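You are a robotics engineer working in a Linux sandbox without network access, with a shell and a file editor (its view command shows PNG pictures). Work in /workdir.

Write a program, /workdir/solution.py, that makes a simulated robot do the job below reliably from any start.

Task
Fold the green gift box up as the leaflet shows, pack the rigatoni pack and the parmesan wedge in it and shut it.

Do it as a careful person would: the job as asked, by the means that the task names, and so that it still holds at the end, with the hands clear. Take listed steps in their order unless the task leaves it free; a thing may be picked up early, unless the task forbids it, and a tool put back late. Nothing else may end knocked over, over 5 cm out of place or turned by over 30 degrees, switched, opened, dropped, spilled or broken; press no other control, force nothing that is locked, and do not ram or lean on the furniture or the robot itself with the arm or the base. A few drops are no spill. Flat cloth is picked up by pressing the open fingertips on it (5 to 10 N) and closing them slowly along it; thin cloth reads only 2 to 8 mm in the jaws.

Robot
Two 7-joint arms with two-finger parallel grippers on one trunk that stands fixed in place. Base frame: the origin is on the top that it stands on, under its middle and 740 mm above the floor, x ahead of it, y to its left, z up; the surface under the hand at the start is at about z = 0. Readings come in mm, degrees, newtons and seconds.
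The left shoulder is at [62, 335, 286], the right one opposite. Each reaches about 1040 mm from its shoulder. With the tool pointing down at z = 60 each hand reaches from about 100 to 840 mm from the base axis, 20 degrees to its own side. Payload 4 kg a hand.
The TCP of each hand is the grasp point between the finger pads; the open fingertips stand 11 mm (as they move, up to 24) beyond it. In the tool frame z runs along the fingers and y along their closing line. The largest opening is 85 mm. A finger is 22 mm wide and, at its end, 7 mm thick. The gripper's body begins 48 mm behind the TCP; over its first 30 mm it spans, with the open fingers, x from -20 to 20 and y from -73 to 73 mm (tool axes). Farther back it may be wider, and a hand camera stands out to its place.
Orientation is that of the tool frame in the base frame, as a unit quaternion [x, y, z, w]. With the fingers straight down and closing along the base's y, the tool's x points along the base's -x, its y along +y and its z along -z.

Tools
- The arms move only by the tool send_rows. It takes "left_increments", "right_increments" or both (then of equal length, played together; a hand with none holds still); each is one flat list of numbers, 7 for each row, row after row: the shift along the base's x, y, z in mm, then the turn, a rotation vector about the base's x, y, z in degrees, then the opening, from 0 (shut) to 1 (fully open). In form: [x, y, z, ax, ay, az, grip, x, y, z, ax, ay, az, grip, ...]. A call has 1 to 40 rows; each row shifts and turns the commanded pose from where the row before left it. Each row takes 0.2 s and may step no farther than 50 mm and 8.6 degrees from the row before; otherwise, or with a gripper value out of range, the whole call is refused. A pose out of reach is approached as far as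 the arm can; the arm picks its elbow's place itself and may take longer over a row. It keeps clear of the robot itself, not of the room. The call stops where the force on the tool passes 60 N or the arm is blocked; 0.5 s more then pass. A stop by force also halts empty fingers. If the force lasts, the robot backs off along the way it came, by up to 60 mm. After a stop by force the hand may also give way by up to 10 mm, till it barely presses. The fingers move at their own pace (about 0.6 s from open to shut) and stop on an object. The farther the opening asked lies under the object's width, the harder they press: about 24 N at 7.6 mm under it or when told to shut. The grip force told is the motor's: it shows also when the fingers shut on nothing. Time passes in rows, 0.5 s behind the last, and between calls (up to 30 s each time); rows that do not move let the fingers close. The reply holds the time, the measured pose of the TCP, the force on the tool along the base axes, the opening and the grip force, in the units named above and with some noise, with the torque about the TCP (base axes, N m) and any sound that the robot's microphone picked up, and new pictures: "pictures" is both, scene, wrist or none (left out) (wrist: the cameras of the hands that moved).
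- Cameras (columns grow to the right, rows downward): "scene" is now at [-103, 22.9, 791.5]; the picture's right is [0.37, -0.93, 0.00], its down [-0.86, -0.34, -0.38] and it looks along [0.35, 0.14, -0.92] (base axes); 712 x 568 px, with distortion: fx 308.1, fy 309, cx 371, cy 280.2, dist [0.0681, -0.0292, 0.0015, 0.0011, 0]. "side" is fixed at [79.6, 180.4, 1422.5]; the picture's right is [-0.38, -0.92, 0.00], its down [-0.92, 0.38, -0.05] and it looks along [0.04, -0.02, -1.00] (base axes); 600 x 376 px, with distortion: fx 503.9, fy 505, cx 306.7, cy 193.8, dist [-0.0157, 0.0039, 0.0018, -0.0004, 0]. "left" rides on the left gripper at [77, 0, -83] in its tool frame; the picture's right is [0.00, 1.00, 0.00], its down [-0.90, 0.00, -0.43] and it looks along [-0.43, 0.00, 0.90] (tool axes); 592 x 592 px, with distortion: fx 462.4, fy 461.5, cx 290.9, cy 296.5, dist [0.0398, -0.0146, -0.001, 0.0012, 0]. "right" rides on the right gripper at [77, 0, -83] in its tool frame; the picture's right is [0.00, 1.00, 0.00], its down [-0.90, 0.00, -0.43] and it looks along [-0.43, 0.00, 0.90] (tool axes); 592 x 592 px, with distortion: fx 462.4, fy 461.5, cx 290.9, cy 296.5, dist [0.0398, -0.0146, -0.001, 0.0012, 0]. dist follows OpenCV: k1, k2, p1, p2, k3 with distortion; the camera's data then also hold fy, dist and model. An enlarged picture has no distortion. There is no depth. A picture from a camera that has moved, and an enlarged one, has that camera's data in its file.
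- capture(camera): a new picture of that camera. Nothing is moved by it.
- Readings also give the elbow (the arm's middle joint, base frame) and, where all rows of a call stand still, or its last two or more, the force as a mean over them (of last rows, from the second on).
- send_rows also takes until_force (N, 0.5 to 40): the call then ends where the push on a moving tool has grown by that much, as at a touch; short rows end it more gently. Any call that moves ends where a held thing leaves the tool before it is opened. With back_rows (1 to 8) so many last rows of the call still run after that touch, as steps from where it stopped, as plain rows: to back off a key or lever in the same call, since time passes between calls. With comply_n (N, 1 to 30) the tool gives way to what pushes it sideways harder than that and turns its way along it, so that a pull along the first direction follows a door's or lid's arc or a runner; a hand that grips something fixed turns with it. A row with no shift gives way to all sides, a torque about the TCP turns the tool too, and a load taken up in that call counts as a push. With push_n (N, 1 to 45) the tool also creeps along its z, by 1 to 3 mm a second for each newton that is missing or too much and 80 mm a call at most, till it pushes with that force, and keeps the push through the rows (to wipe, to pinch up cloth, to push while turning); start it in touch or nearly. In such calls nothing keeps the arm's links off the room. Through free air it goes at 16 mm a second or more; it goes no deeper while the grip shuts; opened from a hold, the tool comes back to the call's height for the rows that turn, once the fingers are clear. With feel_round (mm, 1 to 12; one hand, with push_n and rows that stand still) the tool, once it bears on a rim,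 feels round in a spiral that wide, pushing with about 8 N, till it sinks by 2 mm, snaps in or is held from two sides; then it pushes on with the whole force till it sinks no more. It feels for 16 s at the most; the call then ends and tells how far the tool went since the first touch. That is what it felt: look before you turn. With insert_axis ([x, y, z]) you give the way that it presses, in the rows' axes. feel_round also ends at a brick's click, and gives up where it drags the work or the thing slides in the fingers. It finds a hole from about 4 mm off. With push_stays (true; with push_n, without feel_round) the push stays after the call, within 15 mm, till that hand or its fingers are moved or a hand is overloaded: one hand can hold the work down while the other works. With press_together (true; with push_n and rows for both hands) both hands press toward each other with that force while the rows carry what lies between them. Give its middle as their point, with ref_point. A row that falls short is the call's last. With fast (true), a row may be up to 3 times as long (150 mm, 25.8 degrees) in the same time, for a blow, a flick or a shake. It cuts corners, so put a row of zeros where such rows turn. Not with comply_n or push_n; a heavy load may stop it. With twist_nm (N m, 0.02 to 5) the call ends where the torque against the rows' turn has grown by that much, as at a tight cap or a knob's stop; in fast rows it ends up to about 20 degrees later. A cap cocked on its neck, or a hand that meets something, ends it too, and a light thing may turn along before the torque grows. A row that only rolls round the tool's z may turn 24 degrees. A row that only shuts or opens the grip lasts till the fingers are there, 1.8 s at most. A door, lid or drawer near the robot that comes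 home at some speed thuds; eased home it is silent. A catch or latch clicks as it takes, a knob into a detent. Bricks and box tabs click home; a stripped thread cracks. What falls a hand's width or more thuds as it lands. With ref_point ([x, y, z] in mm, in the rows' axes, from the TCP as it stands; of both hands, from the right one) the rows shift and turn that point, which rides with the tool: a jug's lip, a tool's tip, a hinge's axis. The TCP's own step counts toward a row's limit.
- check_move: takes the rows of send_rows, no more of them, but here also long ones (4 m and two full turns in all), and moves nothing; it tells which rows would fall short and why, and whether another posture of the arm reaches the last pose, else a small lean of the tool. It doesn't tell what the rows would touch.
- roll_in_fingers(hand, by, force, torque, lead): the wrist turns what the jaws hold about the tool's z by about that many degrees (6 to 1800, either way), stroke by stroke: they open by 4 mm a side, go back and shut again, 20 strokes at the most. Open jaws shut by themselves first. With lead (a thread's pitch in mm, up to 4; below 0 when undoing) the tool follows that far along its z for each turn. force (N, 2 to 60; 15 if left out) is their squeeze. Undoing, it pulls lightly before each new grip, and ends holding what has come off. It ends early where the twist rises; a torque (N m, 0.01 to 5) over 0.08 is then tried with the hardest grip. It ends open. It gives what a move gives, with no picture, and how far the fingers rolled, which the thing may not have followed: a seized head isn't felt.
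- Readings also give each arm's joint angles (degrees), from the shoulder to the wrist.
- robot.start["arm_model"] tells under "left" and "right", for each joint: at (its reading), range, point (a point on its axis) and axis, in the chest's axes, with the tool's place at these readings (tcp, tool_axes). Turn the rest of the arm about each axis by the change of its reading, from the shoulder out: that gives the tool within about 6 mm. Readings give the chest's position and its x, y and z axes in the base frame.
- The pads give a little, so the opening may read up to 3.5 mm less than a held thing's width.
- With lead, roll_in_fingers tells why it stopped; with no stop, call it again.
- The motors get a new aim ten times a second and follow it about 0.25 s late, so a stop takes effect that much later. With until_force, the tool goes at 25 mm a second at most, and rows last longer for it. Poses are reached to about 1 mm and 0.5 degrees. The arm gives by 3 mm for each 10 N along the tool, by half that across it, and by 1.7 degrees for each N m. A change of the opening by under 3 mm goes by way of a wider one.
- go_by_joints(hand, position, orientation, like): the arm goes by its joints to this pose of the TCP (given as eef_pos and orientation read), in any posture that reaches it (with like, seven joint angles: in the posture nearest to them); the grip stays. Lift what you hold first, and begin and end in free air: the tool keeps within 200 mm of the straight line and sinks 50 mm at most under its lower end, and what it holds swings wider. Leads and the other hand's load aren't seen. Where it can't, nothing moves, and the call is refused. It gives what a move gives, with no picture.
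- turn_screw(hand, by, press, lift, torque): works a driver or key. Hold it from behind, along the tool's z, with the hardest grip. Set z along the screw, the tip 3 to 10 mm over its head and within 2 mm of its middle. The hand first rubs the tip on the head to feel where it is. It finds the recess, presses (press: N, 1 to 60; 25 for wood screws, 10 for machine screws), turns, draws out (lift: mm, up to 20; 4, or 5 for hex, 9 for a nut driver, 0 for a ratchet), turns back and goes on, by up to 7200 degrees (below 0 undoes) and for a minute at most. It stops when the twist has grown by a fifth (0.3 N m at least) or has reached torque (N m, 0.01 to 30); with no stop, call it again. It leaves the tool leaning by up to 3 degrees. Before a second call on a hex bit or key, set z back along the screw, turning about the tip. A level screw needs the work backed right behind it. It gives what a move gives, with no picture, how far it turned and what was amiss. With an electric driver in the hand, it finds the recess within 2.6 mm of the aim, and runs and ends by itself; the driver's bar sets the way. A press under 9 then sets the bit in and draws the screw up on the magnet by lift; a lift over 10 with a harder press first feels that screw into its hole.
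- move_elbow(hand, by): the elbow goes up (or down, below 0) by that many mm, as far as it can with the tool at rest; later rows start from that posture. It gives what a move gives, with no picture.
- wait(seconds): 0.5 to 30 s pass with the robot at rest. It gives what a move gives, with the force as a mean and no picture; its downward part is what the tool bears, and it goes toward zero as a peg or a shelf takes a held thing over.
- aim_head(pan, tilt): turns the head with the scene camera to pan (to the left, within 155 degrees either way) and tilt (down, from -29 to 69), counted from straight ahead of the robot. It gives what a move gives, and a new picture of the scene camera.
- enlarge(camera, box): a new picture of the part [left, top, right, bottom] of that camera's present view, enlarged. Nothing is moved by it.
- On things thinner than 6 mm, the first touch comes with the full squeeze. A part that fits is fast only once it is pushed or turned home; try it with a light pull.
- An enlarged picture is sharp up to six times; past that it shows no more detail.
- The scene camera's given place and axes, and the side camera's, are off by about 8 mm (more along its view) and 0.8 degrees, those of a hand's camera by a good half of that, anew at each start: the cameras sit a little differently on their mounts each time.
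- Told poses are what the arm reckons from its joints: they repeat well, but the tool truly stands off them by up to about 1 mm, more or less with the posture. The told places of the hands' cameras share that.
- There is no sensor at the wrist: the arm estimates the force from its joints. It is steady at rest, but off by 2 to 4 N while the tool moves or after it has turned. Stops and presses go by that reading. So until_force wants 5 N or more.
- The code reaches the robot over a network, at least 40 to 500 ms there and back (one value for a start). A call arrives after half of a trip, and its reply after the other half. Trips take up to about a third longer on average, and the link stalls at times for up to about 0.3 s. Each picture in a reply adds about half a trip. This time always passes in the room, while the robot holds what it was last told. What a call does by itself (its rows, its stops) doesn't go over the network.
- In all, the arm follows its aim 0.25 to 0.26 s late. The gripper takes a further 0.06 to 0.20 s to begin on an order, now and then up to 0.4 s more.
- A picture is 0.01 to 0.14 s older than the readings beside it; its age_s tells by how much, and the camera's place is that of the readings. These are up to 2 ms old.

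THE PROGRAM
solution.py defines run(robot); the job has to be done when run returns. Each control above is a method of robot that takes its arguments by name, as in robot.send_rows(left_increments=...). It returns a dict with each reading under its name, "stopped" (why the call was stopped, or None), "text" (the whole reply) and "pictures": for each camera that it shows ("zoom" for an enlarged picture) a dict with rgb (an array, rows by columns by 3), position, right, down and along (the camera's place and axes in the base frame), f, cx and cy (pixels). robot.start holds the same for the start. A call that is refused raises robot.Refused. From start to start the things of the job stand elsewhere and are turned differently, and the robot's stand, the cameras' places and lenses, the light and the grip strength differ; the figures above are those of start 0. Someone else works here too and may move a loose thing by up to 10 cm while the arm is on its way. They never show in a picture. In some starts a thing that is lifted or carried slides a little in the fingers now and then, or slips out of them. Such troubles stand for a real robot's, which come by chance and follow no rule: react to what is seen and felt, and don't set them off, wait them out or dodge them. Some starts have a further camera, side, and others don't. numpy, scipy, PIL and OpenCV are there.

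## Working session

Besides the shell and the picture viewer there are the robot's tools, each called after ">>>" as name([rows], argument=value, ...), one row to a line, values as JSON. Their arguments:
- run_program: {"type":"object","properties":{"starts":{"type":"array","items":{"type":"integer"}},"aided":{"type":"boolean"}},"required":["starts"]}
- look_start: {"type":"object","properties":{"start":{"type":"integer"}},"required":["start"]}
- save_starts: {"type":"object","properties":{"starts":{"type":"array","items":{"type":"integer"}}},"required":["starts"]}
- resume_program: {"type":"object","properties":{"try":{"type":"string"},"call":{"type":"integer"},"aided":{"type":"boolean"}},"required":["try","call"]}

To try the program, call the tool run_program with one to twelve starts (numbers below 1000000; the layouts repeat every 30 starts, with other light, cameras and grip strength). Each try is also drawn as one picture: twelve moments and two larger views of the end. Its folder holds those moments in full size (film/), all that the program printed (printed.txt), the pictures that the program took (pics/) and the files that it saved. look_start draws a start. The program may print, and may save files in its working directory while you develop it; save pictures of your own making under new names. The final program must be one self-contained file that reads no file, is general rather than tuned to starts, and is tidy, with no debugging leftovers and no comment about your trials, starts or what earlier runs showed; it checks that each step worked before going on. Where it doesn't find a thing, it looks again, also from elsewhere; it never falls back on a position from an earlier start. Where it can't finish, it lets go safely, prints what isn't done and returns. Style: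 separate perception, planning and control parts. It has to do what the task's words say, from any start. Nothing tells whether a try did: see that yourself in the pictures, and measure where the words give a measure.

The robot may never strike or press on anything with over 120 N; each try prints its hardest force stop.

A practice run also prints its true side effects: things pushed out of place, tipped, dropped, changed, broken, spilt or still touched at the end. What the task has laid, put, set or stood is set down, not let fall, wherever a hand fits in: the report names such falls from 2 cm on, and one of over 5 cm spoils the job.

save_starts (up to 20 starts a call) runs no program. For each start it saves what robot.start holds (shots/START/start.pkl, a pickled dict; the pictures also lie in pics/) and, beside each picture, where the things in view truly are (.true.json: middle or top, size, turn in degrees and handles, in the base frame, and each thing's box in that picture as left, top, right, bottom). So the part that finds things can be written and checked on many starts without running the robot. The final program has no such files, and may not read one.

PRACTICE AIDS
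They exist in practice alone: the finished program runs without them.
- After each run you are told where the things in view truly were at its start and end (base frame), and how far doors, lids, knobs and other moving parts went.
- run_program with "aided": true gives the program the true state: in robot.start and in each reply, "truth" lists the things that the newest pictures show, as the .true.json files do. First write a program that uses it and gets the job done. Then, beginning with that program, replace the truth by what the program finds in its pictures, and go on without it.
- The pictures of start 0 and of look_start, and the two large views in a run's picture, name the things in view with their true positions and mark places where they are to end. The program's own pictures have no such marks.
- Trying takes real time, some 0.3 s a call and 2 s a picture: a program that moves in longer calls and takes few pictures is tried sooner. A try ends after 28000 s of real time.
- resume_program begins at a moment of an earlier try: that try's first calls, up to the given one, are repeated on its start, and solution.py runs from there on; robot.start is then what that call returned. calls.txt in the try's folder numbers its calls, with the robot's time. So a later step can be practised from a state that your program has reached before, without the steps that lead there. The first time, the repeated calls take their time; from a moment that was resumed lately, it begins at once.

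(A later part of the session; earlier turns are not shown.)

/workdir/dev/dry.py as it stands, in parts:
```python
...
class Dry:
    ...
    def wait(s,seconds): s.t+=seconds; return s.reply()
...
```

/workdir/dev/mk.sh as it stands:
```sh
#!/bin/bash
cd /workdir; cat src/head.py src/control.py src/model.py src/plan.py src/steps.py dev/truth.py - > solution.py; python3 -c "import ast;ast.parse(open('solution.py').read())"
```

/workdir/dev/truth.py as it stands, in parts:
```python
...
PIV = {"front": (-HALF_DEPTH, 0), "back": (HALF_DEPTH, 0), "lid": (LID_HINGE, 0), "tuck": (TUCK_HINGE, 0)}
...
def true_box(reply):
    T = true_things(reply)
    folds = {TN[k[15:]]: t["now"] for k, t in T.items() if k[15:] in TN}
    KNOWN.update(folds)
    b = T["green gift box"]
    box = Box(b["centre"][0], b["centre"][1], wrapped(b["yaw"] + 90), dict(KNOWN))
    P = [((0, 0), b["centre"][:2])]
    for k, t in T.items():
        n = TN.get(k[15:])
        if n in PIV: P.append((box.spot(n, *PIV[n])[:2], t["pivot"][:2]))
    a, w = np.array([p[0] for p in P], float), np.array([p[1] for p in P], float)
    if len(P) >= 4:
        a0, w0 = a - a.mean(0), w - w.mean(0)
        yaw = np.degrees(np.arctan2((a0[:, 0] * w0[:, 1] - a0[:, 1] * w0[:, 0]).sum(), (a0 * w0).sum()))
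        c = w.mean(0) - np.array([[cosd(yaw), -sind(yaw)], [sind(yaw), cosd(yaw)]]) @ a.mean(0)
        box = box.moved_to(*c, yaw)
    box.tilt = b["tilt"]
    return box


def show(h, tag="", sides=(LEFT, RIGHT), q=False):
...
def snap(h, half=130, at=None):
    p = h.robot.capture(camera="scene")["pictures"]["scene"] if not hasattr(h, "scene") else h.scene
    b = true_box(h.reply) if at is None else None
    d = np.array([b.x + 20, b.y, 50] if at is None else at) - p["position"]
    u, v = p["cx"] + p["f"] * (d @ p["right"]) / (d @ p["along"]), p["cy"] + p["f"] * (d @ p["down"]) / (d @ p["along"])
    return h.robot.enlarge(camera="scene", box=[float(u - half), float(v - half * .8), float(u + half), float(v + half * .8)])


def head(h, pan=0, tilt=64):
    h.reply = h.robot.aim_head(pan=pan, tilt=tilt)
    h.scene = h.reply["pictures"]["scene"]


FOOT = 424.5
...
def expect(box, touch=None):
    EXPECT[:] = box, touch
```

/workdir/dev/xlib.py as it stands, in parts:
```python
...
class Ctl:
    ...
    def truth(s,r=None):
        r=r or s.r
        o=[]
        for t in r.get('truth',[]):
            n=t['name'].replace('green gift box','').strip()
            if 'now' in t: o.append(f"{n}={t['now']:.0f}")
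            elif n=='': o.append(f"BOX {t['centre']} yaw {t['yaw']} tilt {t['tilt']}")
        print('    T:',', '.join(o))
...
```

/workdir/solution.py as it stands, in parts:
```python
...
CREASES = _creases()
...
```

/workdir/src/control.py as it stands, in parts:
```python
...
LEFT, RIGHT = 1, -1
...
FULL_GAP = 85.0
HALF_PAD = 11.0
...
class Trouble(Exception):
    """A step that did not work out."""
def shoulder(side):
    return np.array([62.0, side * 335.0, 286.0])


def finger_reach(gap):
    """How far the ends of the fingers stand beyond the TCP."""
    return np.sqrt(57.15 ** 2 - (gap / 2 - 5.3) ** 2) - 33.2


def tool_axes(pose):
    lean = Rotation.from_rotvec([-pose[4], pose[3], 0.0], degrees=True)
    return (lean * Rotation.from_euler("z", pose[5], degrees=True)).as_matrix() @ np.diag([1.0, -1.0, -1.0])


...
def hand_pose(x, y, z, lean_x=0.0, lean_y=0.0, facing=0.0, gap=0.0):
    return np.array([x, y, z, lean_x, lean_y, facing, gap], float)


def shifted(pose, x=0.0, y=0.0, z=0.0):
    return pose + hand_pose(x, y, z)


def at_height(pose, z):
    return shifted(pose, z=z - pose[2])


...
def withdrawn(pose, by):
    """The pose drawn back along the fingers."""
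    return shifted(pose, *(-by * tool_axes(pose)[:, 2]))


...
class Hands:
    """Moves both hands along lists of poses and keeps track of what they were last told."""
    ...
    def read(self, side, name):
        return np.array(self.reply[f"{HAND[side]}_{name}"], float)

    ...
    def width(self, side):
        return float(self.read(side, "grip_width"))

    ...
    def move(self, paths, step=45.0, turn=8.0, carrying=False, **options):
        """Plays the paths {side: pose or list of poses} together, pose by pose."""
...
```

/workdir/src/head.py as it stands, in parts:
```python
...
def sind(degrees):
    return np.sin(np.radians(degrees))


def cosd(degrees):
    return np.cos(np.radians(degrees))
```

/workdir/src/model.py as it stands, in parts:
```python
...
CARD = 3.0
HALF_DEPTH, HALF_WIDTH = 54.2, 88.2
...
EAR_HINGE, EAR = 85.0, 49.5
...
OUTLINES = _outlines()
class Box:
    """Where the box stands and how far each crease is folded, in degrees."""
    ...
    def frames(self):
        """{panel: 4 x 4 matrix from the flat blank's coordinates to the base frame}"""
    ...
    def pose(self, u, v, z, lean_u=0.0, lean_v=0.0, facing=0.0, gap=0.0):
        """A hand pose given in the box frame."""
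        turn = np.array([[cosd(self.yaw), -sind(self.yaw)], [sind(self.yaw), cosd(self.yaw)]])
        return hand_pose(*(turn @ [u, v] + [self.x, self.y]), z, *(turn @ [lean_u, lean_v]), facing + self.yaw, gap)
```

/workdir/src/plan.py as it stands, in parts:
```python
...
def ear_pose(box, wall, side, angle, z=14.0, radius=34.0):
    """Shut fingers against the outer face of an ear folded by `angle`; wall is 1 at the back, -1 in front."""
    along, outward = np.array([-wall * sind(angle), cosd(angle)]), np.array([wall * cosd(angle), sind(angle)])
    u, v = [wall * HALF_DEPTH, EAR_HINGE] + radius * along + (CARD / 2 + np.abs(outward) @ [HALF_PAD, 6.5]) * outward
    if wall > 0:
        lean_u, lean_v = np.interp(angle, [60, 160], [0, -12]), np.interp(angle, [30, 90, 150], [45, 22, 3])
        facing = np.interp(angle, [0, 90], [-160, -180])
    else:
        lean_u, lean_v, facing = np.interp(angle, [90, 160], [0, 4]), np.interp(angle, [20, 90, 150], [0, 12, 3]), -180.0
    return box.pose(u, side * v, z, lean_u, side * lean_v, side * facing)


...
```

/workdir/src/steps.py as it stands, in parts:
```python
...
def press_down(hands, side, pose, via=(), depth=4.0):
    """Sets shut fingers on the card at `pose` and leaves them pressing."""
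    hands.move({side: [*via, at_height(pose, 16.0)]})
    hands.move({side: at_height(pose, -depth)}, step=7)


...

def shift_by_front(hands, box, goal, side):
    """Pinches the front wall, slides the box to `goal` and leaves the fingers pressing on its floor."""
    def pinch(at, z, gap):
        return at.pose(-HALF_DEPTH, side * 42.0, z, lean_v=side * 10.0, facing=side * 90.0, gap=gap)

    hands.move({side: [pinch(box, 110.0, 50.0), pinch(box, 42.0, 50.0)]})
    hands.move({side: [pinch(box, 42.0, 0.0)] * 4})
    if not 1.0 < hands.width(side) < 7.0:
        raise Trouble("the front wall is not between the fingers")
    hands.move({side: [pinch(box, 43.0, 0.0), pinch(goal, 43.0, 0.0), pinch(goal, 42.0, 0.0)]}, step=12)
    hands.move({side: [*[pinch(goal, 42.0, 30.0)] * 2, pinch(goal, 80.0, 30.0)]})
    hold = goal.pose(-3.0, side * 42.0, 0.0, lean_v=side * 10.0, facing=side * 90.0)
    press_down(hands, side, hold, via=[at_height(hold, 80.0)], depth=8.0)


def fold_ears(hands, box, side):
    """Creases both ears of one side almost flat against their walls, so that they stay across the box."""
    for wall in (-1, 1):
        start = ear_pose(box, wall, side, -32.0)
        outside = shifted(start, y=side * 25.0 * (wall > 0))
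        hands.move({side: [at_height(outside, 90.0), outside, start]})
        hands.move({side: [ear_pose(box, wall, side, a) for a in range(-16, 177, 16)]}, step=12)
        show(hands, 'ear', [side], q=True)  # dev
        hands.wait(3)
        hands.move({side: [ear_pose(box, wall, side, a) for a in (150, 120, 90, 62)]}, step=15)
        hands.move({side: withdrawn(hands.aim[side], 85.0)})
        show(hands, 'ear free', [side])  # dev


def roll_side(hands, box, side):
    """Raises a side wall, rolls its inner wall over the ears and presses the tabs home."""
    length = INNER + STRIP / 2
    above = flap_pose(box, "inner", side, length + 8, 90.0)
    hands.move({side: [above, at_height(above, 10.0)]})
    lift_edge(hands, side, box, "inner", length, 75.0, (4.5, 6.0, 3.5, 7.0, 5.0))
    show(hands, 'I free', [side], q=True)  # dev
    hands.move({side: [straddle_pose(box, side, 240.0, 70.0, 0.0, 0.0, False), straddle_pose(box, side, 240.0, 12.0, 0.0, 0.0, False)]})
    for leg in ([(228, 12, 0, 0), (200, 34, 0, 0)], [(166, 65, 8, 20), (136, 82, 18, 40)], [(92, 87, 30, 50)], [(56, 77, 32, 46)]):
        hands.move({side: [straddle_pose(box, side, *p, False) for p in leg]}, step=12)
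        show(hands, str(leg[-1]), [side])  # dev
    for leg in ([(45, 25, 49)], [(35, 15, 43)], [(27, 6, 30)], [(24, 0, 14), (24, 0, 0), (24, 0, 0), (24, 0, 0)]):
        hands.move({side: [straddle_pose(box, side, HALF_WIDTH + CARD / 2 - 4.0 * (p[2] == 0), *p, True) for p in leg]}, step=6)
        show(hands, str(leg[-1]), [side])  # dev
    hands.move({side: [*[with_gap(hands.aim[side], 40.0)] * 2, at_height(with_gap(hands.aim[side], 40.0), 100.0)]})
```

View /workdir/runs/030_start4/film.png

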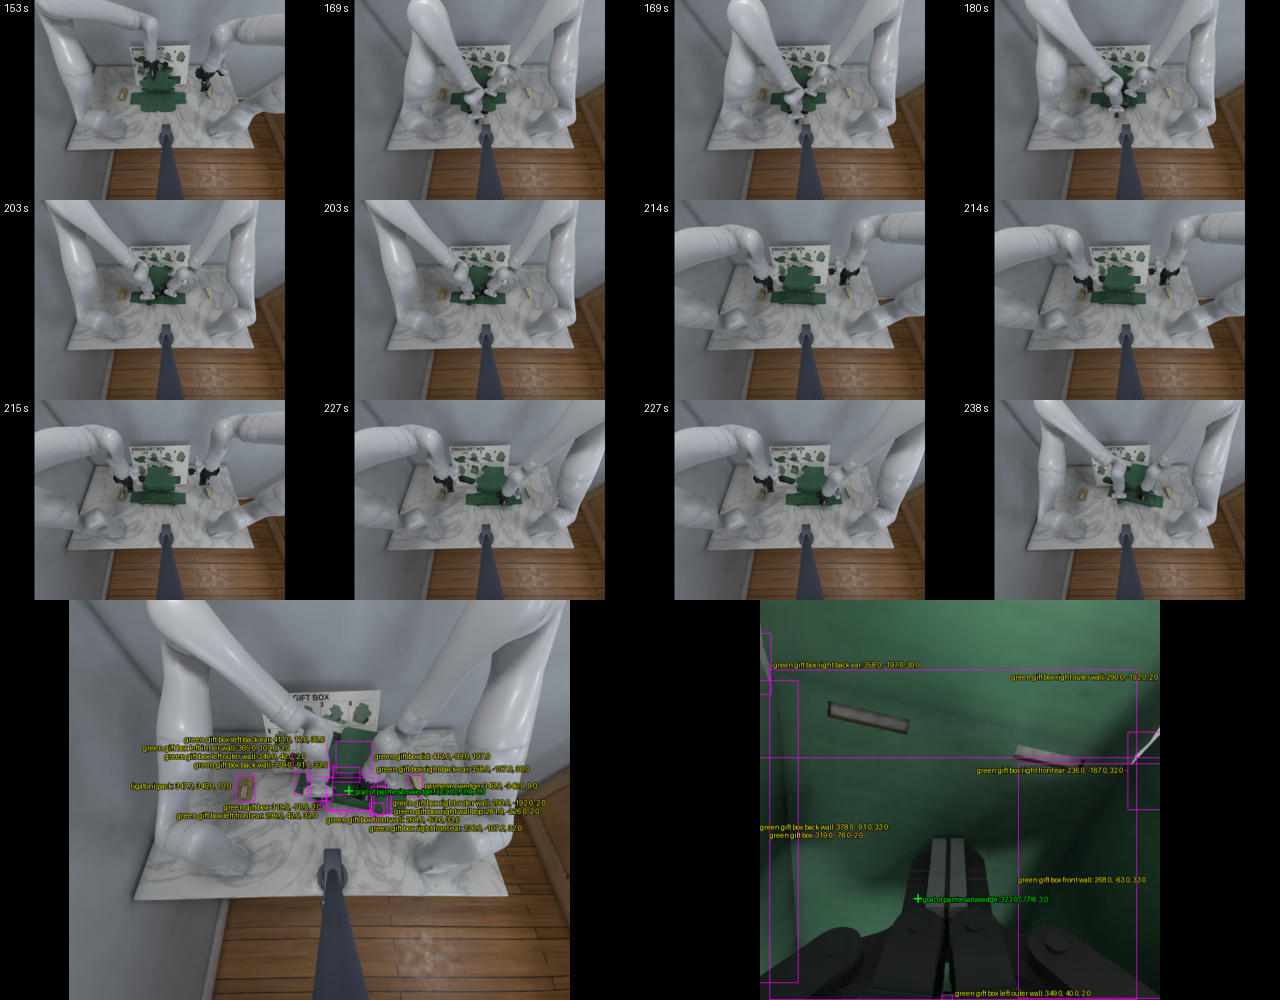

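```bash
cd /workdir; cat dev/dry.py; cat dev/kin.py; ls runs/030_start4/film; cat runs/030_start4/calls.txt | tail -12
```

```text
"""Offline dry run: python3 dev/dry.py  (runs solution.py against a kinematic stand-in)"""
import sys, runpy, numpy as np
sys.path.insert(0, '/workdir/dev')
from kin import fk, ik, AM
from scipy.spatial.transform import Rotation as Rot
def reach(g): return np.sqrt(57.15**2-(g/2-5.3)**2)-33.2
def spheres(g):
    S=[]; r=reach(g); h=g/2
    for sy in (1,-1):
        for x in (-7.7,0,7.7):
            S+= [(x,sy*(h+3.3),r-3.3,3.3)]
        for x in (-4,4):
            for s in (14,23,32): S+=[(x,sy*(h+7.2),r-s,7.3)]
        a=np.array([h+20,r-47]); b=np.array([47+h*0.1,-62])
        for t in (0,.33,.66,1):
            p=a+(b-a)*t; S+=[(0,sy*p[0],p[1],14)]
        S+=[(0,sy*22,-68,20)]
    S+=[(0,0,-68,20),(0,0,-112,40),(0,0,-140,41),(0,0,-175,45),(0,0,-210,45),(0,0,-245,45),(0,0,-278,45)]
    S+=[(77,0,-92,16),(70,0,-112,16),(50,0,-125,14)]
    S+=[(52,y,-170,18) for y in (-28,0,28)]
    return np.array(S,float)
def body(hand,q,p,R,g):
    S=spheres(g); W=np.c_[S[:,:3]@R.T+p,S[:,3]]
    _,_,P,Ax=fk(hand,q)
    arm=[(*(P[5]+Ax[5]*d),42) for d in (-25,25)]
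    for a,b,r in ((P[3],P[5],44),(P[1],P[3],48)):
        arm+=[(*(a+(b-a)*t),r) for t in np.linspace(0,1,10)]
    return np.vstack([W,arm]),len(W)
def boxdist(P,lo,hi):
    d=np.maximum(lo-P,P-hi); return np.linalg.norm(np.maximum(d,0),axis=1)+np.minimum(d.max(1),0)
def post(S):
    r=np.hypot(S[:,0],S[:,1])
    foot=np.hypot(np.maximum(r-50,0),np.maximum(S[:,2]-95,0))
    return (np.minimum.reduce([r-25,foot,boxdist(S[:,:3],np.array([-30,-22,95]),np.array([52,22,135]))])-S[:,3]).min()
def leaflet(S,foot):
    d=S[:,[0,2]]-[foot,0]; w=np.array([np.sin(np.radians(27)),np.cos(np.radians(27))]); t=np.clip(d@w,0,297)
    return (np.linalg.norm(d-t[:,None]*w,axis=1)-S[:,3]).min()
def carddist(S,box,G,skip):
    import cv2
    out={}
    for n,M in box.frames().items():
        if any(k in n for k in skip): continue
        L=(S[:,:3]-M[:3,3])@M[:3,:3]; poly=G['OUTLINES'][n].astype(np.float32)
        d=np.array([max(0,-cv2.pointPolygonTest(poly,(float(a),float(b)),True)) for a,b in L[:,:2]])
        out[n]=(np.hypot(d,np.maximum(np.abs(L[:,2]-1.5)-1.5,0))-S[:,3]).min()
    return out
class Dry:
    class Refused(Exception): pass
    def __init__(s,G,foot,quiet=False):
        s.G=G; s.foot=foot; s.p={}; s.R={}; s.g={}; s.q={}; s.t=0; s.n=0; s.log=[]; s.card=None
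        for side,h in G['HAND'].items():
            pose=G['home_pose'](side); s.p[h]=G['tcp_of'](pose); s.R[h]=G['tool_axes'](pose); s.g[h]=85.
            s.q[h]=ik(h,G['HOME_JOINTS'],s.p[h],s.R[h],60)[0]
        s.start=s.reply(); s.reset()
    def reset(s): s.m=dict(hands=999,post=999,leaf=999,table=999); s.j={h:[0,0,0,0] for h in s.p}
    def report(s,tag):
        o=(' '.join(f'{k} {v:.0f}' for k,v in s.m.items() if v<25)+' '+' '.join(f'{h[0]}:J4 {j[0]:.0f} J6 {j[1]:.0f} J7 {j[2]:.0f}'+(f' MISS {j[3]:.0f}' if j[3]>1 else '') for h,j in s.j.items() if j[0]>138 or j[1]>105 or j[2]>150 or j[3]>1)); s.reset()
        if o.strip(): print(f'  [{tag}]',o)
    def reply(s):
        r=dict(time=s.t,stopped=None,text='',pictures={'scene':None})
        for h in s.p:
            r.update({h+'_eef_pos':s.p[h].tolist(),h+'_orientation':Rot.from_matrix(s.R[h]).as_quat().tolist(),h+'_contact_force':[0,0,0],h+'_grip_width':round(s.g[h],1),h+'_joint angles':s.q[h].tolist()})
        return r
    def check(s):
        B={h:body(h,s.q[h],s.p[h],s.R[h],s.g[h]) for h in s.p}
        a,b=B['left'][0],B['right'][0]
        s.m['hands']=min(s.m['hands'],(np.linalg.norm(a[:,None,:3]-b[None,:,:3],axis=2)-a[:,None,3]-b[None,:,3]).min())
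        for h,(S,n) in B.items():
            s.m['post']=min(s.m['post'],post(S)); s.m['leaf']=min(s.m['leaf'],leaflet(S,s.foot))
            if s.G['EXPECT'][1] is not None and h in s.moving:
                for k,d in carddist(S[:n],s.G['EXPECT'][0],s.G,s.G['EXPECT'][1]).items():
                    if d<8: k=h[0]+'>'+s.G['SHORT'].get(k,k); s.m[k]=min(s.m.get(k,99),d)
            big=S[S[:,3]>10]; s.m['table']=min(s.m['table'],(big[:,2]-big[:,3]).min()+15)
    def send_rows(s,**k):
        rows={h:np.reshape(k[h+'_increments'],(-1,7)) for h in s.p if h+'_increments' in k}
        s.moving=list(rows)
        for i in range(len(next(iter(rows.values())))):
            for h,r in rows.items():
                r=r[i]; assert np.linalg.norm(r[:3])<=50 and np.linalg.norm(r[3:6])<=8.6,r
                s.p[h]=s.p[h]+r[:3]; s.R[h]=Rot.from_rotvec(r[3:6],degrees=True).as_matrix()@s.R[h]; s.g[h]=r[6]*85
                s.q[h],e,ea,_=ik(h,s.q[h],s.p[h],s.R[h],12); q=s.q[h]
                s.j[h]=np.maximum(s.j[h],[abs(q[3]),abs(q[5]),abs(q[6]),e+ea*3])
            s.check(); s.t+=.2
        s.t+=.6; return s.reply()
    def wait(s,seconds): s.t+=seconds; return s.reply()
    def move_elbow(s,hand,by):
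        for _ in range(60):
            q=s.q[hand]; _,_,P,Ax=fk(hand,q); tp=s.p[hand]
            J=np.vstack([np.cross(Ax,tp-P).T/300,Ax.T]); n=np.linalg.svd(J)[2][-1]
            c=[ik(hand,q+d*n,tp,s.R[hand],5) for d in (-3,0,3)]
            s.q[hand]=max(c,key=lambda r:r[3][3][2]-100*r[1])[0]
        return s.reply()
    def aim_head(s,**k): return s.reply()
    def go_by_joints(s,hand,position,orientation,like):
        s.p[hand]=np.array(position); s.R[hand]=Rot.from_quat(orientation).as_matrix(); s.q[hand]=ik(hand,like,s.p[hand],s.R[hand],60)[0]; return s.reply()
if __name__=='__main__':
    import re
    src=re.sub(r'if .*:  # dry','if True:',open('/workdir/solution.py').read()).replace('raise Trouble(','_ = Trouble(')
    G={}; exec(compile(src,'solution.py','exec'),G); G['ARGS']=[float(a) for a in sys.argv[2:]]
    foot=float(sys.argv[1]) if len(sys.argv)>1 else 424.5
    robot=Dry(G,foot); G['DRY']=robot; G['FOOT']=foot
    G['show']=lambda h,tag='',*a,**k: robot.report(tag); G['snap']=lambda *a,**k:None
    G['true_box']=lambda reply: G['EXPECT'][0]
    G['run'](robot); print('time',round(robot.t))
import pickle,numpy as np
from scipy.spatial.transform import Rotation as Rot
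S=pickle.load(open('/workdir/shots/4/start.pkl','rb'))
AM=S['arm_model']; CH=np.array(S['chest position'])
def rod(a,t):
    K=np.array([[0,-a[2],a[1]],[a[2],0,-a[0]],[-a[1],a[0],0]]); return np.eye(3)+np.sin(t)*K+(1-np.cos(t))*K@K
def fk(h,q):
    m=AM[h]; R=np.eye(3); t=np.zeros(3); P=[];Ax=[]
    for a,p,at,x in zip(m['axis'],m['point'],m['at'],q):
        a=np.array(a)/np.linalg.norm(a); p=np.array(p)+CH
        P.append(R@p+t); Ax.append(R@a)
        r=rod(a,np.radians(x-at)); t=t+R@(p-r@p); R=R@r
    return R@(np.array(m['tcp'])+CH)+t, R@np.array(m['tool_axes']).T, np.array(P), np.array(Ax)
def ik(h,q,p,R,n=30,up=0.0):
    q=np.array(q,float); lo,hi=np.array(AM[h]['range']).T
    for i in range(n):
        tp,tR,P,Ax=fk(h,q)
        e=np.r_[(p-tp)/300,Rot.from_matrix(R@tR.T).as_rotvec()]
        if np.linalg.norm(e)<1e-4 and (not up or i>n-3): break
        J=np.vstack([np.cross(Ax,tp-P).T/300,Ax.T])
        w=np.ones(7)
        for _ in range(3):
            Jp=(w[:,None]*J.T)@np.linalg.inv(J@(w[:,None]*J.T)+1e-5*np.eye(6))
            dq=Jp@e
            if up: z=np.zeros(7); z[2]=-np.radians(q[2])*up; dq+=(np.eye(7)-Jp@J)@z
            dq*=min(1,0.3/max(np.abs(dq).max(),1e-9))
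            qn=q+np.degrees(dq); bad=((qn<lo)|(qn>hi))&(w>0.5)
            if not bad.any(): break
            w[bad]=1e-6
        q=np.clip(qn,lo,hi)
    tp,tR,P,Ax=fk(h,q)
    return q,np.linalg.norm(p-tp),np.degrees(np.linalg.norm(Rot.from_matrix(R@tR.T).as_rotvec())),P
00_153s.png
01_169s.png
02_169s.png
03_180s.png
04_203s.png
05_203s.png
06_214s.png
07_214s.png
08_215s.png
09_227s.png
10_227s.png
11_238s.png
73 210.6 s send_rows
74 213.8 s send_rows
75 214.9 s aim_head
76 220.1 s send_rows
77 222.1 s send_rows
78 223.6 s send_rows
79 226.8 s send_rows
80 228.3 s send_rows
81 229.7 s send_rows
82 231.1 s send_rows
83 234.6 s send_rows
84 238.5 s send_rows
```

```bash
cd /workdir; tail -4 runs/029_start4/printed.txt; python3 - <<'E'
import re
s=open('src/steps.py').read()
a=s.index('def shift_by_front'); b=s.index('def roll_side')
s=s[:a]+'''def shift_by_front(hands, box, goal, side):
    """Pinches the front wall and slides the box to `goal`."""
    def pinch(at, z, gap):
        return at.pose(-HALF_DEPTH, side * 42.0, z, lean_v=side * 10.0, facing=side * -90.0, gap=gap)

    hands.move({side: [pinch(box, 110.0, 50.0), pinch(box, 42.0, 50.0)]})
    hands.move({side: [pinch(box, 42.0, 0.0)] * 4})
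    if not 1.0 < hands.width(side) < 7.0:
        raise Trouble("the front wall is not between the fingers")
    hands.move({side: [pinch(box, 43.0, 0.0), pinch(goal, 43.0, 0.0), pinch(goal, 42.0, 0.0)]}, step=12)
    hands.move({side: [*[pinch(goal, 42.0, 30.0)] * 2, pinch(goal, 100.0, 30.0)]})


def fold_ears(hands, box, side):
    """Creases both ears of one side almost flat against their walls, so that they stay across the box."""
    other = -side
    hold = box.pose(0.0, other * HALF_WIDTH, 0.0, facing=other * -180.0, gap=FULL_GAP)
    press_down(hands, other, hold, via=[at_height(hold, 100.0)], depth=9.0)
    show(hands, 'hold', [other], q=True)  # dev
    for wall in (-1, 1):
        start = ear_pose(box, wall, side, -32.0)
        outside = shifted(start, y=side * 25.0 * (wall > 0))
        hands.move({side: [at_height(outside, 90.0), outside, start]})
        show(hands, 'start', [side], q=True)  # dev
        for leg in ((-16, 0, 16, 32, 48), (64, 80, 96), (112, 128, 144), (160,), (176,)):
            hands.move({side: [ear_pose(box, wall, side, a) for a in leg]}, step=12)
            show(hands, str(leg[-1]), [side])  # dev
        hands.wait(3)
        hands.move({side: [ear_pose(box, wall, side, a) for a in (150, 120, 90, 62)]}, step=15)
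        hands.move({side: withdrawn(hands.aim[side], 85.0)})
        show(hands, 'ear free', [side])  # dev
    hands.move({other: at_height(hold, 100.0)})


'''+s[b:]
open('src/steps.py','w').write(s)
s=open('src/plan.py').read()
s=s.replace('[-160, -180]','[-150, -180]')
open('src/plan.py','w').write(s)
E
dev/mk.sh <<'E'
def run(robot):
    h = Hands(robot)
    head(h)
    S = LEFT
    folds = {'back': 86, 'lid': -21, 'tuck': 4, 'front': 88, 'left back ear': -19, 'right back ear': -19, 'left front ear': -13, 'right front ear': -13}
    expect(Box(min(300, FOOT - 85), S * 55, 0, folds), None)
    box = true_box(h.reply)
    h.move({S: hand_pose(250, 200, 215, facing=-180), -S: hand_pose(250, -200, 215, facing=180)}); show(h, 'setup')
    expect(box, ['floor', 'ear', 'outer'])
    fold_ears(h, box, -S)
    h.move({S: hand_pose(250, 200, 215, facing=-180), -S: hand_pose(250, -200, 215, facing=180)}); show(h, 'done'); snap(h)
E
python3 dev/dry.py; python3 dev/dry.py 355
```

```text
148 t=187 |l e=[-0.6 -0.6  3. ] F=[-4 -2  8] w=15.2 | 311.9,61.8,-2.6,t0 F138 B84 L-21 T4 lEf-5 lEb-19 rEf-5 rEb-19
156 t=188 |l e=[-1.  -0.6  5.7] F=[-7  0 16] w=15.2 | 311.9,61.8,-2.6,t0 F144 B84 L-21 T4 lEf-17 lEb-19 rEf-17 rEb-19
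held t=203 |l e=[ 0.8 -0.1  3.6] F=[-3  1 10] w=15.2 | 312.1,61.8,-2.6,t0 F147 B84 L-21 T4 lEf-28 lEb-19 rEf-28 rEb-19
F done t=207 |l e=[ 0.4  0.2 -0.8] F=[ 0 -1 -1] w=15.2 |r e=[0.2 1.  0.3] F=[ 0  0 -2] w=0.0 | 311.0,60.1,-2.6,t0 F88 B84 L-21 T4 lEf-13 lEb-19 rEf-13 rEb-19
  [hold] l>lS 6 l:J4 134 J6 53 J7 151
  [48] r>F -2 
  [176] r>F 4 
  [start] r>rW -2 r:J4 132 J6 25 J7 175
  [48] r>rW 6 r:J4 136 J6 9 J7 174
  [96]  r:J4 137 J6 9 J7 172
  [144]  r:J4 132 J6 15 J7 169
  [160]  r:J4 122 J6 17 J7 155
  [176] r>B 5 r:J4 120 J6 18 J7 156
  [ear free]  r:J4 137 J6 18 J7 175
  [done]  l:J4 133 J6 60 J7 151 r:J4 136 J6 61 J7 172
time 44
  [hold] l>lS 6 
  [48] r>F -2 
  [176] r>F 4 
  [start] leaf -3 r>rW -2 r:J4 137 J6 23 J7 173
  [48] leaf 4 r>rW 6 r:J4 142 J6 16 J7 175
  [96]  r:J4 142 J6 16 J7 174
  [144]  r:J4 136 J6 15 J7 175
  [160]  r:J4 125 J6 17 J7 161
  [176] r>B 5 r:J4 123 J6 19 J7 161
  [ear free]  r:J4 142 J6 18 J7 175
  [done]  r:J4 140 J6 61 J7 171
time 44
```

>>> resume_program(try="029_start4", call=74, aided=true)

```text
start 4: the program ran to its end; ended at 257 s after 26 calls; force stops 0; side effects: none; picture: runs/031_start4/film.png
truly, at the start (base frame, mm): green gift box middle [136.0, -31.0, 2.0], turned -90.0 degrees; rigatoni pack middle [317.0, 268.0, 10.0], turned -164.0 degrees; green gift box inside top [140.0, -31.0, 3.0], turned -90.0 degrees; parmesan wedge middle [370.0, -218.0, 9.0], turned 100.0 degrees; leaflet middle [521.0, 35.0, 133.0], turned -88.0 degrees; green gift box left lid wing middle [306.0, 70.0, 2.0], turned to 0.0 degrees (shut 90.0, open 0.0); green gift box tuck flap middle [386.0, -30.0, 2.0], turned to -0.0 degrees (shut 90.0, open 0.0); green gift box left back ear middle [220.0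, 78.0, 2.0], turned to 0.0 degrees (shut 90.0, open 0.0); green gift box right lid wing middle [306.0, -131.0, 2.0], turned to 0.0 degrees (shut 90.0, open 0.0); green gift box lid middle [306.0, -30.0, 2.0], turned to -0.0 degrees (shut 90.0, open 0.0); green gift box back wall middle [222.0, -31.0, 2.0], turned to -0.0 degrees (shut 90.0, open 0.0); green gift box left inner wall middle [136.0, 158.0, 2.0], turned to 0.0 degrees (shut 90.0, open 0.0); green gift box left wall top middle [136.0, 124.0, 2.0], turned to 0.0 degrees (shut 90.0, open 0.0); green gift box right back ear middle [221.0, -139.0, 2.0], turned to 0.0 degrees (shut 90.0, open 0.0); green gift box left outer wall middle [136.0, 89.0, 2.0], turned to -0.0 degrees (shut 90.0, open 0.0)
truly, at the end (base frame, mm): green gift box middle [325.0, 66.0, 2.0], turned -87.0 degrees; rigatoni pack middle [347.0, 345.0, 10.0], turned -180.0 degrees; green gift box inside top [329.0, 66.0, 3.0], turned -87.0 degrees; parmesan wedge middle [345.0, -346.0, 9.0], turned 180.0 degrees; green gift box left lid wing middle [405.0, 170.0, 111.0], turned to 0.5 degrees (shut 90.0, open 0.0); green gift box left front ear middle [258.0, 170.0, 31.0], turned to -13.2 degrees (shut 90.0, open 0.0); green gift box tuck flap middle [446.0, 72.0, 182.0], turned to 4.2 degrees (shut 90.0, open 0.0); green gift box lid middle [410.0, 70.0, 111.0], turned to -21.0 degrees (shut 90.0, open 0.0); green gift box left wall top middle [316.0, 220.0, 2.0], turned to 0.7 degrees (shut 90.0, open 0.0); green gift box left outer wall middle [318.0, 185.0, 2.0], turned to -0.0 degrees (shut 90.0, open 0.0); green gift box front wall middle [269.0, 63.0, 33.0], turned to 87.6 degrees (shut 90.0, open 0.0); green gift box left back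 ear middle [384.0, 176.0, 31.0], turned to -19.1 degrees (shut 90.0, open 0.0); green gift box left inner wall middle [315.0, 254.0, 2.0], turned to -0.0 degrees (shut 90.0, open 0.0); green gift box right front ear middle [276.0, -46.0, 32.0], turned to 1.9 degrees (shut 90.0, open 0.0); green gift box right inner wall middle [335.0, -123.0, 3.0], turned to 0.8 degrees (shut 90.0, open 0.0); green gift box right lid wing middle [416.0, -30.0, 111.0], turned to 0.5 degrees (shut 90.0, open 0.0)
truly, parts that move: green gift box left lid wing turns from 90 (shut) to 0 (open) degrees: 0 at the start, 0 to 0.5 on the way, 0.5 at the end; green gift box tuck flap turns from 90 (shut) to 0 (open) degrees: -0 at the start, -0 to 4.2 on the way, 4.2 at the end; green gift box left back ear turns from 90 (shut) to 0 (open) degrees: 0 at the start, -19.2 to 0 on the way, -19.1 at the end; green gift box right lid wing turns from 90 (shut) to 0 (open) degrees: 0 at the start, 0 to 0.6 on the way, 0.5 at the end; green gift box lid turns from 90 (shut) to 0 (open) degrees: -0 at the start, -21 to -0 on the way, -21 at the end; green gift box back wall turns from 90 (shut) to 0 (open) degrees: -0 at the start, -0 to 83.9 on the way, 83.2 at the end; green gift box left inner wall turns from 90 (shut) to 0 (open) degrees: 0 at the start, 0 to 0 on the way, -0 at the end; green gift box left wall top turns from 90 (shut) to 0 (open) degrees: 0 at the start, 0 to 0.7 on the way, 0.7 at the end
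setup t=218 |l e=[1.2 0.2 0.3] F=[ 0 -2  0] w=0.0 |r e=[-0.7  0.5  0.9] F=[1 0 0] w=0.0 | 289.5,62.7,-5.4,t0 F88 L-21 T4 lEf-13 lEb-19 rEf-13
hold t=221 |l e=[ 0.6 -0.1 11.8] F=[-3  0 32] w=85.5 q=[ 24  36 -18 134  46  15 100] | 311.1,60.1,-2.7,t0 F88 B84 L-21 T4 lEf-13 lEb-19 rEf-13 rEb-19
start t=223 |r e=[-1.   0.9  0.3] F=[1 1 0] w=0.0 q=[ 58  32  -8 129  13  19 100] | 311.2,60.1,-2.7,t0 F88 B84 L-21 T4 lEf-13 lEb-19 rEf-13 rEb-19
48 t=225 |r e=[-0.9 -0.1  0.5] F=[-1 -3  0] w=0.0 | 311.2,60.1,-2.7,t0 F96 B84 L-21 T4 lEf-13 lEb-19 rEf12 rEb-19
96 t=227 |r e=[-5.8 -6.2 -0.5] F=[-7 -9  3] w=0.0 | 321.2,64.4,1.3,t0 F99 B84 L-21 T4 lEf-13 lEb-19 rEf18 rEb-19
144 t=228 |r e=[-1.7 -0.9  0.2] F=[-3 -2  0] w=0.0 | 325.2,66.0,3.0,t0 F101 B83 L-21 T4 lEf-13 lEb-19 rEb-19
160 t=229 |r e=[-0.3  0.8  0.7] F=[1 1 0] w=0.0 | 325.2,66.0,3.0,t0 F96 B83 L-21 T4 lEf-13 lEb-19 rEb-19
176 t=229 |r e=[-0.7 -0.4  0.5] F=[ 1  1 -1] w=0.0 | 325.2,66.0,3.0,t0 F88 B83 L-21 T4 lEf-13 lEb-19 rEb-19
ear free t=236 |r e=[-0.5  0.3  0.7] F=[-1  0 -2] w=0.0 | 325.3,66.0,3.1,t0 F88 B83 L-21 T4 lEf-13 lEb-19 rEf2 rEb-19
start t=239 |r e=[-0.8 -0.3  0.3] F=[-1  0 -1] w=0.0 q=[-27  65 -51 133  -2 -10 149] | 325.3,66.0,3.0,t0 F88 B83 L-21 T4 lEf-13 lEb-19 rEf2 rEb-19
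48 t=241 |r e=[-0.9 -0.   0.7] F=[ 0  2 -2] w=0.0 | 325.2,66.0,3.0,t0 F88 B83 L-21 T4 lEf-13 lEb-19 rEf2 rEb-19
96 t=243 |r e=[-0.6 -0.1  0.8] F=[ 0  0 -2] w=0.0 | 325.2,66.0,3.0,t0 F88 B83 L-21 T4 lEf-13 lEb-19 rEf2 rEb-19
144 t=244 |r e=[-0.7  1.1  0.7] F=[1 2 0] w=0.0 | 325.2,66.0,3.0,t0 F88 B83 L-21 T4 lEf-13 lEb-19 rEf2 rEb-19
160 t=245 |r e=[-0.7  0.5  0.4] F=[ 1  0 -1] w=0.0 | 325.2,66.0,3.0,t0 F88 B83 L-21 T4 lEf-13 lEb-19 rEf2 rEb-19
176 t=246 |r e=[-0.2 -0.   0.6] F=[-1  0 -1] w=0.0 | 325.2,66.0,3.0,t0 F88 B83 L-21 T4 lEf-13 lEb-19 rEf2 rEb-19
ear free t=253 |r e=[-0.8  0.3  0.6] F=[ 0 -1 -2] w=0.0 | 325.1,66.0,3.0,t0 F88 B83 L-21 T4 lEf-13 lEb-19 rEf2 rEb-19
done t=257 |l e=[ 0.4 -0.   0.3] F=[ 0 -1 -2] w=0.0 |r e=[-0.1  0.7  0.2] F=[ 0 -1 -1] w=0.0 | 324.8,65.7,3.0,t0 F88 B83 L-21 T4 lEf-13 lEb-19 rEf2 rEb-19
```

```bash
cd /workdir; python3 - <<'E'
s=open('dev/truth.py').read()
s=s.replace("        if n in PIV: P.append(","        if n in PIV and (CREASES[n][0] == 'floor' or (CREASES[n][0] in folds and CREASES[CREASES[n][0]][0] == 'floor')): P.append(")
s=s.replace("if len(P) >= 4:","if len(P) >= 3 and np.ptp(a, axis=0).max() > 100:")
open('dev/truth.py','w').write(s)
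E
sed -n '/^def run/,$p' solution.py > /tmp/r.py; dev/mk.sh < /tmp/r.py
```

```text
(no output)
```

>>> resume_program(try="029_start4", call=74, aided=true)

```text
start 4: the program crashed; ended at 230 s after 10 calls; force stops 0; side effects: gift box is still touched; gift box left side is still touched; gift box right front ear is still touched; picture: runs/032_start4/film.png
truly, at the start (base frame, mm): green gift box middle [136.0, -31.0, 2.0], turned -90.0 degrees; rigatoni pack middle [317.0, 268.0, 10.0], turned -164.0 degrees; green gift box inside top [140.0, -31.0, 3.0], turned -90.0 degrees; parmesan wedge middle [370.0, -218.0, 9.0], turned 100.0 degrees; leaflet middle [521.0, 35.0, 133.0], turned -88.0 degrees; green gift box left lid wing middle [306.0, 70.0, 2.0], turned to 0.0 degrees (shut 90.0, open 0.0); green gift box tuck flap middle [386.0, -30.0, 2.0], turned to -0.0 degrees (shut 90.0, open 0.0); green gift box left back ear middle [220.0, 78.0, 2.0], turned to 0.0 degrees (shut 90.0, open 0.0); green gift box right lid wing middle [306.0, -131.0, 2.0], turned to 0.0 degrees (shut 90.0, open 0.0); green gift box lid middle [306.0, -30.0, 2.0], turned to -0.0 degrees (shut 90.0, open 0.0); green gift box back wall middle [222.0, -31.0, 2.0], turned to -0.0 degrees (shut 90.0, open 0.0); green gift box left inner wall middle [136.0, 158.0, 2.0], turned to 0.0 degrees (shut 90.0, open 0.0); green gift box left wall top middle [136.0, 124.0, 2.0], turned to 0.0 degrees (shut 90.0, open 0.0); green gift box right back ear middle [221.0, -139.0, 2.0], turned to 0.0 degrees (shut 90.0, open 0.0); green gift box left outer wall middle [136.0, 89.0, 2.0], turned to -0.0 degrees (shut 90.0, open 0.0)
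truly, at the end (base frame, mm): green gift box middle [326.0, 91.0, 2.0], turned -91.0 degrees; rigatoni pack middle [347.0, 345.0, 10.0], turned -180.0 degrees; green gift box inside top [330.0, 91.0, 3.0], turned -91.0 degrees; parmesan wedge middle [345.0, -346.0, 9.0], turned 180.0 degrees; green gift box right front ear middle [276.0, -16.0, 32.0], turned to 14.7 degrees (shut 90.0, open 0.0); green gift box left outer wall middle [328.0, 211.0, 2.0], turned to 0.0 degrees (shut 90.0, open 0.0); green gift box left front ear middle [268.0, 201.0, 32.0], turned to -13.2 degrees (shut 90.0, open 0.0); green gift box right outer wall middle [324.0, -29.0, 2.0], turned to -0.0 degrees (shut 90.0, open 0.0); green gift box front wall middle [272.0, 92.0, 33.0], turned to 89.5 degrees (shut 90.0, open 0.0); green gift box right wall top middle [324.0, -63.0, 2.0], turned to 1.1 degrees (shut 90.0, open 0.0); green gift box left back ear middle [394.0, 198.0, 30.0], turned to -19.1 degrees (shut 90.0, open 0.0); green gift box left wall top middle [328.0, 246.0, 2.0], turned to 1.0 degrees (shut 90.0, open 0.0); green gift box back wall middle [385.0, 91.0, 33.0], turned to 81.7 degrees (shut 90.0, open 0.0); green gift box right inner wall middle [323.0, -98.0, 3.0], turned to 0.8 degrees (shut 90.0, open 0.0); green gift box left inner wall middle [329.0, 281.0, 2.0], turned to -0.0 degrees (shut 90.0, open 0.0); green gift box left lid wing middle [416.0, 190.0, 110.0], turned to 0.5 degrees (shut 90.0, open 0.0)
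truly, parts that move: green gift box left lid wing turns from 90 (shut) to 0 (open) degrees: 0 at the start, 0 to 0.5 on the way, 0.5 at the end; green gift box tuck flap turns from 90 (shut) to 0 (open) degrees: -0 at the start, -0 to 4.1 on the way, 4.1 at the end; green gift box left back ear turns from 90 (shut) to 0 (open) degrees: 0 at the start, -19.2 to 0 on the way, -19.1 at the end; green gift box right lid wing turns from 90 (shut) to 0 (open) degrees: 0 at the start, 0 to 0.6 on the way, 0.6 at the end; green gift box lid turns from 90 (shut) to 0 (open) degrees: -0 at the start, -20.8 to -0 on the way, -20.8 at the end; green gift box back wall turns from 90 (shut) to 0 (open) degrees: -0 at the start, -0 to 83.9 on the way, 81.7 at the end; green gift box left inner wall turns from 90 (shut) to 0 (open) degrees: 0 at the start, 0 to 0 on the way, -0 at the end; green gift box left wall top turns from 90 (shut) to 0 (open) degrees: 0 at the start, 0 to 1.1 on the way, 1 at the end
setup t=218 |l e=[1.2 0.2 0.3] F=[ 0 -2  0] w=0.0 |r e=[-0.7  0.5  0.9] F=[1 0 0] w=0.0 | 311.0,60.1,-2.7,t0 F88 L-21 T4 lEf-13 lEb-19 rEf-13
hold t=221 |l e=[ 1.2  0.  11.8] F=[-4  1 31] w=85.5 q=[ 21  38 -20 131  43  18 104] | 311.1,60.1,-2.7,t0 F88 B84 L-21 T4 lEf-13 lEb-19 rEf-13 rEb-19
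start t=223 |r e=[-0.5  0.7  0.3] F=[0 2 0] w=0.0 q=[ 55  32  -8 128  12  20 104] | 311.1,60.1,-2.7,t0 F88 B84 L-21 T4 lEf-13 lEb-19 rEf-13 rEb-19
48 t=225 |r e=[-5.6 -3.2  0.8] F=[-9 -5  3] w=0.0 | 317.0,60.4,-0.7,t0 F101 B84 L-21 T4 lEf-13 lEb-19 rEf17 rEb-19 rO-1
96 t=227 |r e=[ -7.2 -15.7   1.3] F=[ -9 -26  11] w=0.0 | 326.1,65.0,3.0,t1 F98 B84 L-21 T4 lEf-13 lEb-19 rEf32 rEb-19 rO-2 rS2
144 t=228 |r e=[ -5.9 -31.4   6.2] F=[  1 -40  22] w=0.0 | 327.0,75.0,3.4,t1 F102 B83 L-21 T4 lEf-13 lEb-19 lO1 lS1 rEf32 rEb-19 rO-5 rS4
160 t=228 |r e=[ -9.8 -37.7   5.8] F=[  1 -38  23] w=0.0 | 323.1,78.4,1.5,t1 F99 B83 L-21 T4 lEf-13 lEb-19 lS1 rEf32 rEb-19 rO-3 rS3
Traceback (most recent call last):
  File "solution.py", line 587, in run
    fold_ears(h, box, -S)
    ~~~~~~~~~^^^^^^^^^^^^
  File "solution.py", line 478, in fold_ears
    hands.move({side: [ear_pose(box, wall, side, a) for a in leg]}, step=12)
    ~~~~~~~~~~^^^^^^^^^^^^^^^^^^^^^^^^^^^^^^^^^^^^^^^^^^^^^^^^^^^^^^^^^^^^^^
  File "solution.py", line 132, in move
    raise Trouble(stop)
<run_path>.Trouble: stopped in row 1 (right hand): the arm was blocked; the commanded pose is now the measured one
```

```bash
cd /workdir
cat > dev/cloud.py <<'E'
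"""Point-cloud hand model for contact design."""
import numpy as np, cv2
G={}; exec(''.join(open(f'/workdir/src/{n}.py').read() for n in ('head','control','model','plan')),G)
globals().update({k:v for k,v in G.items() if not k.startswith('__')})
def prism(x,y0a,y0b,d0,y1a,y1b,d1,s=2.5):
    P=[]
    n=max(2,int(abs(d1-d0)/s)+1)
    for i,t in enumerate(np.linspace(0,1,n)):
        a,b,d=y0a+(y1a-y0a)*t,y0b+(y1b-y0b)*t,d0+(d1-d0)*t
        ys=np.linspace(a,b,max(2,int((b-a)/s)+1)); xs=np.linspace(-x,x,int(2*x/s)+1)
        P+=[(u,y,d) for u in xs for y in ys if i in (0,n-1) or abs(u)==x or y in (a,b)]
    return P
_C={}
def cloud(gap):
    """points (x,y,depth from tip)"""
    g=round(gap)
    if g not in _C:
        h=g/2; k=finger_reach(g)-23.7
        P=prism(11,h,h+6.5,0,h,h+6.5,7)+prism(11,h,h+14.5,7,h,h+14.5,37)+prism(13.5,h+3,h+16,37,h+8,h+33,51)+prism(13.5,h+8,h+33,51,35,61+h*.15,88+k)+prism(19.5,h+7,h+18,39,7,18,100+k)
        P+=prism(20,0,45,76+k,0,61,102+k,4)
        P=np.array(P); P=np.vstack([P,P*[1,-1,1]])
        R=[(r*np.cos(a),r*np.sin(a),d+k) for d,r in [(102,38),(110,40),(120,40),(135,40),(150,41),(170,43),(190,45),(215,45),(240,45)] for a in np.linspace(0,6.28,40)]
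        R+=[(x,y,d+k) for x in (62,77,92) for y in (-20,0,20) for d in (103,120,135)]+[(70,y,d+k) for y in (-45,0,45) for d in (180,205)]
        _C[g]=np.vstack([P,R])
    return _C[g]
def world(pose):
    C=cloud(pose[6]); return pose[:3]+(C*[1,1,-1])@tool_axes(pose).T, C
def inside(poly,L):
    d=np.full(len(L),1e9); ins=np.zeros(len(L),bool)
    for a,b in zip(poly,np.roll(poly,-1,0)):
        t=np.clip((L-a)@(b-a)/((b-a)@(b-a)),0,1); d=np.minimum(d,np.linalg.norm(L-a-t[:,None]*(b-a),axis=1))
        ins^=((a[1]>L[:,1])!=(b[1]>L[:,1]))&(L[:,0]<(b[0]-a[0])*(L[:,1]-a[1])/(b[1]-a[1]+1e-12)+a[0])
    return np.where(ins,0,d)
def dist(W,box,name):
    M=box.frames()[name]; L=(W-M[:3,3])@M[:3,:3]
    d=inside(OUTLINES[name],L[:,:2]); n=np.abs(L[:,2]-1.5)-1.5
    return np.where(d>0,np.hypot(d,np.maximum(n,0)),n),L
def report(pose,box,touch=None,lim=8):
    W,C=world(pose); o=''
    for n in OUTLINES:
        d,L=dist(W,box,n)
        if n==touch:
            m=(inside(OUTLINES[n],L[:,:2])==0)&(L[:,2]<16); 
            if m.any():
                i=np.flatnonzero(m)[L[m,2].argmax()]; o=f'pen {L[i,2]:.1f} at uv({L[i,0]:.0f},{L[i,1]:.0f}) depth {C[i,2]:.0f} link {d[C[:,2]>37.5].min():.0f};'+o
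        elif d.min()<lim: o+=f' {n} {d.min():.0f}@{C[d.argmin(),2]:.0f}'
    if W[:,2].min()<3: o+=f' table {W[:,2].min():.0f}'
    return o
def wrist(pose,side): return np.linalg.norm(pose[:3]-tool_axes(pose)[:,2]*333-shoulder(side))
E
cat > /tmp/e.py <<'E'
import sys; sys.path.insert(0,'/workdir/dev')
from cloud import *
base={'back':84,'lid':-21,'tuck':4,'front':88,'left back ear':-19,'left front ear':-13}
T={-1:np.array([[-32,18,-16,4,-180],[10,18,-16,6,-180],[55,27,-8,10,-180],[90,30,0,10,-180],[120,25,9,9,-180],[150,16,18,4,-180],[180,14,18,3,-180]],float),
    1:np.array([[-36,16,4,45,-160],[30,16,4,42,-160],[60,22,0,28,-170],[90,28,-4,14,-180],[120,25,-11,9,-180],[150,16,-18,4,-180],[180,14,-18,3,-180]],float)}
def ep(box,wall,side,a,radius=36):
    z,lu,lv,f=[np.interp(a,T[wall][:,0],T[wall][:,k]) for k in (1,2,3,4)]
    along,outward=np.array([-wall*sind(a),cosd(a)]),np.array([wall*cosd(a),sind(a)])
    u,v=[wall*(HALF_DEPTH+(z-1.5)*cosd(84 if wall>0 else 88)),EAR_HINGE]+radius*along+(CARD/2+np.abs(outward)@[HALF_PAD,8.0])*outward
    return box.pose(u,side*v,z,lu,side*lv,side*f)
for wall,n in ((-1,'left front ear'),(1,'left back ear')):
    for a in range(-32,177,16):
        b=Box(270,-55,0,base|{n:a}|({'left front ear':95} if wall>0 else {}))
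        p=ep(b,wall,1,a); print(wall,a,round(wrist(p,1)),report(p,b,n))
E
python3 /tmp/e.py
```

```text
-1 -32 266 pen 2.1 at uv(-80,129) depth 7 link 6;
-1 -16 255 pen 0.2 at uv(-80,133) depth 7 link 5;
-1 0 248 pen -0.3 at uv(-73,128) depth 0 link 2;
-1 16 244 pen -0.4 at uv(-83,111) depth 7 link 1;
-1 32 245 pen 1.5 at uv(-86,115) depth 7 link 4;
-1 48 254 pen 3.0 at uv(-88,120) depth 7 link 7;
-1 64 272 pen 4.2 at uv(-90,125) depth 7 link 7;
-1 80 296 pen 4.9 at uv(-90,130) depth 7 link 6;
-1 96 322 pen 5.0 at uv(-91,112) depth 7 link 6;
-1 112 348 pen 4.2 at uv(-89,117) depth 7 link 5;
-1 128 378 pen 2.8 at uv(-85,122) depth 7 link 6;
-1 144 411 pen 1.0 at uv(-81,127) depth 7 link 6;
-1 160 424 pen -1.0 at uv(-78,131) depth 7 link 7;
-1 176 424 pen -0.8 at uv(-71,127) depth 0 link 7; floor 8@0 front 4@0
1 -32 322 pen 12.4 at uv(82,134) depth 24 link 5; left wing 1@98
1 -16 313 pen 6.6 at uv(74,134) depth 14 link 6; left wing 2@80
1 0 301 pen 4.0 at uv(68,133) depth 7 link 7; left wing 3@77
1 16 293 pen -1.4 at uv(67,126) depth 0 link 9; left wing 7@80
1 32 282 pen -2.4 at uv(75,119) depth 0 link 12; left wing 7@80 left outer 7@0
1 48 270 pen -0.3 at uv(85,120) depth 7 link 13; left wing 7@76
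1 64 271 pen 2.5 at uv(85,125) depth 7 link 13;
1 80 287 pen 4.2 at uv(85,130) depth 7 link 9;
1 96 305 pen 4.2 at uv(88,113) depth 7 link 5;
1 112 309 pen 3.6 at uv(87,118) depth 7 link 6;
1 128 317 pen 2.3 at uv(84,123) depth 7 link 7; left front ear 5@39
1 144 330 pen 0.4 at uv(79,128) depth 7 link 8; left front ear -1@42
1 160 344 pen -1.4 at uv(70,124) depth 0 link 9; left front ear 5@47
1 176 356 pen -1.1 at uv(70,127) depth 0 link 10; floor 8@0 back 4@0
```

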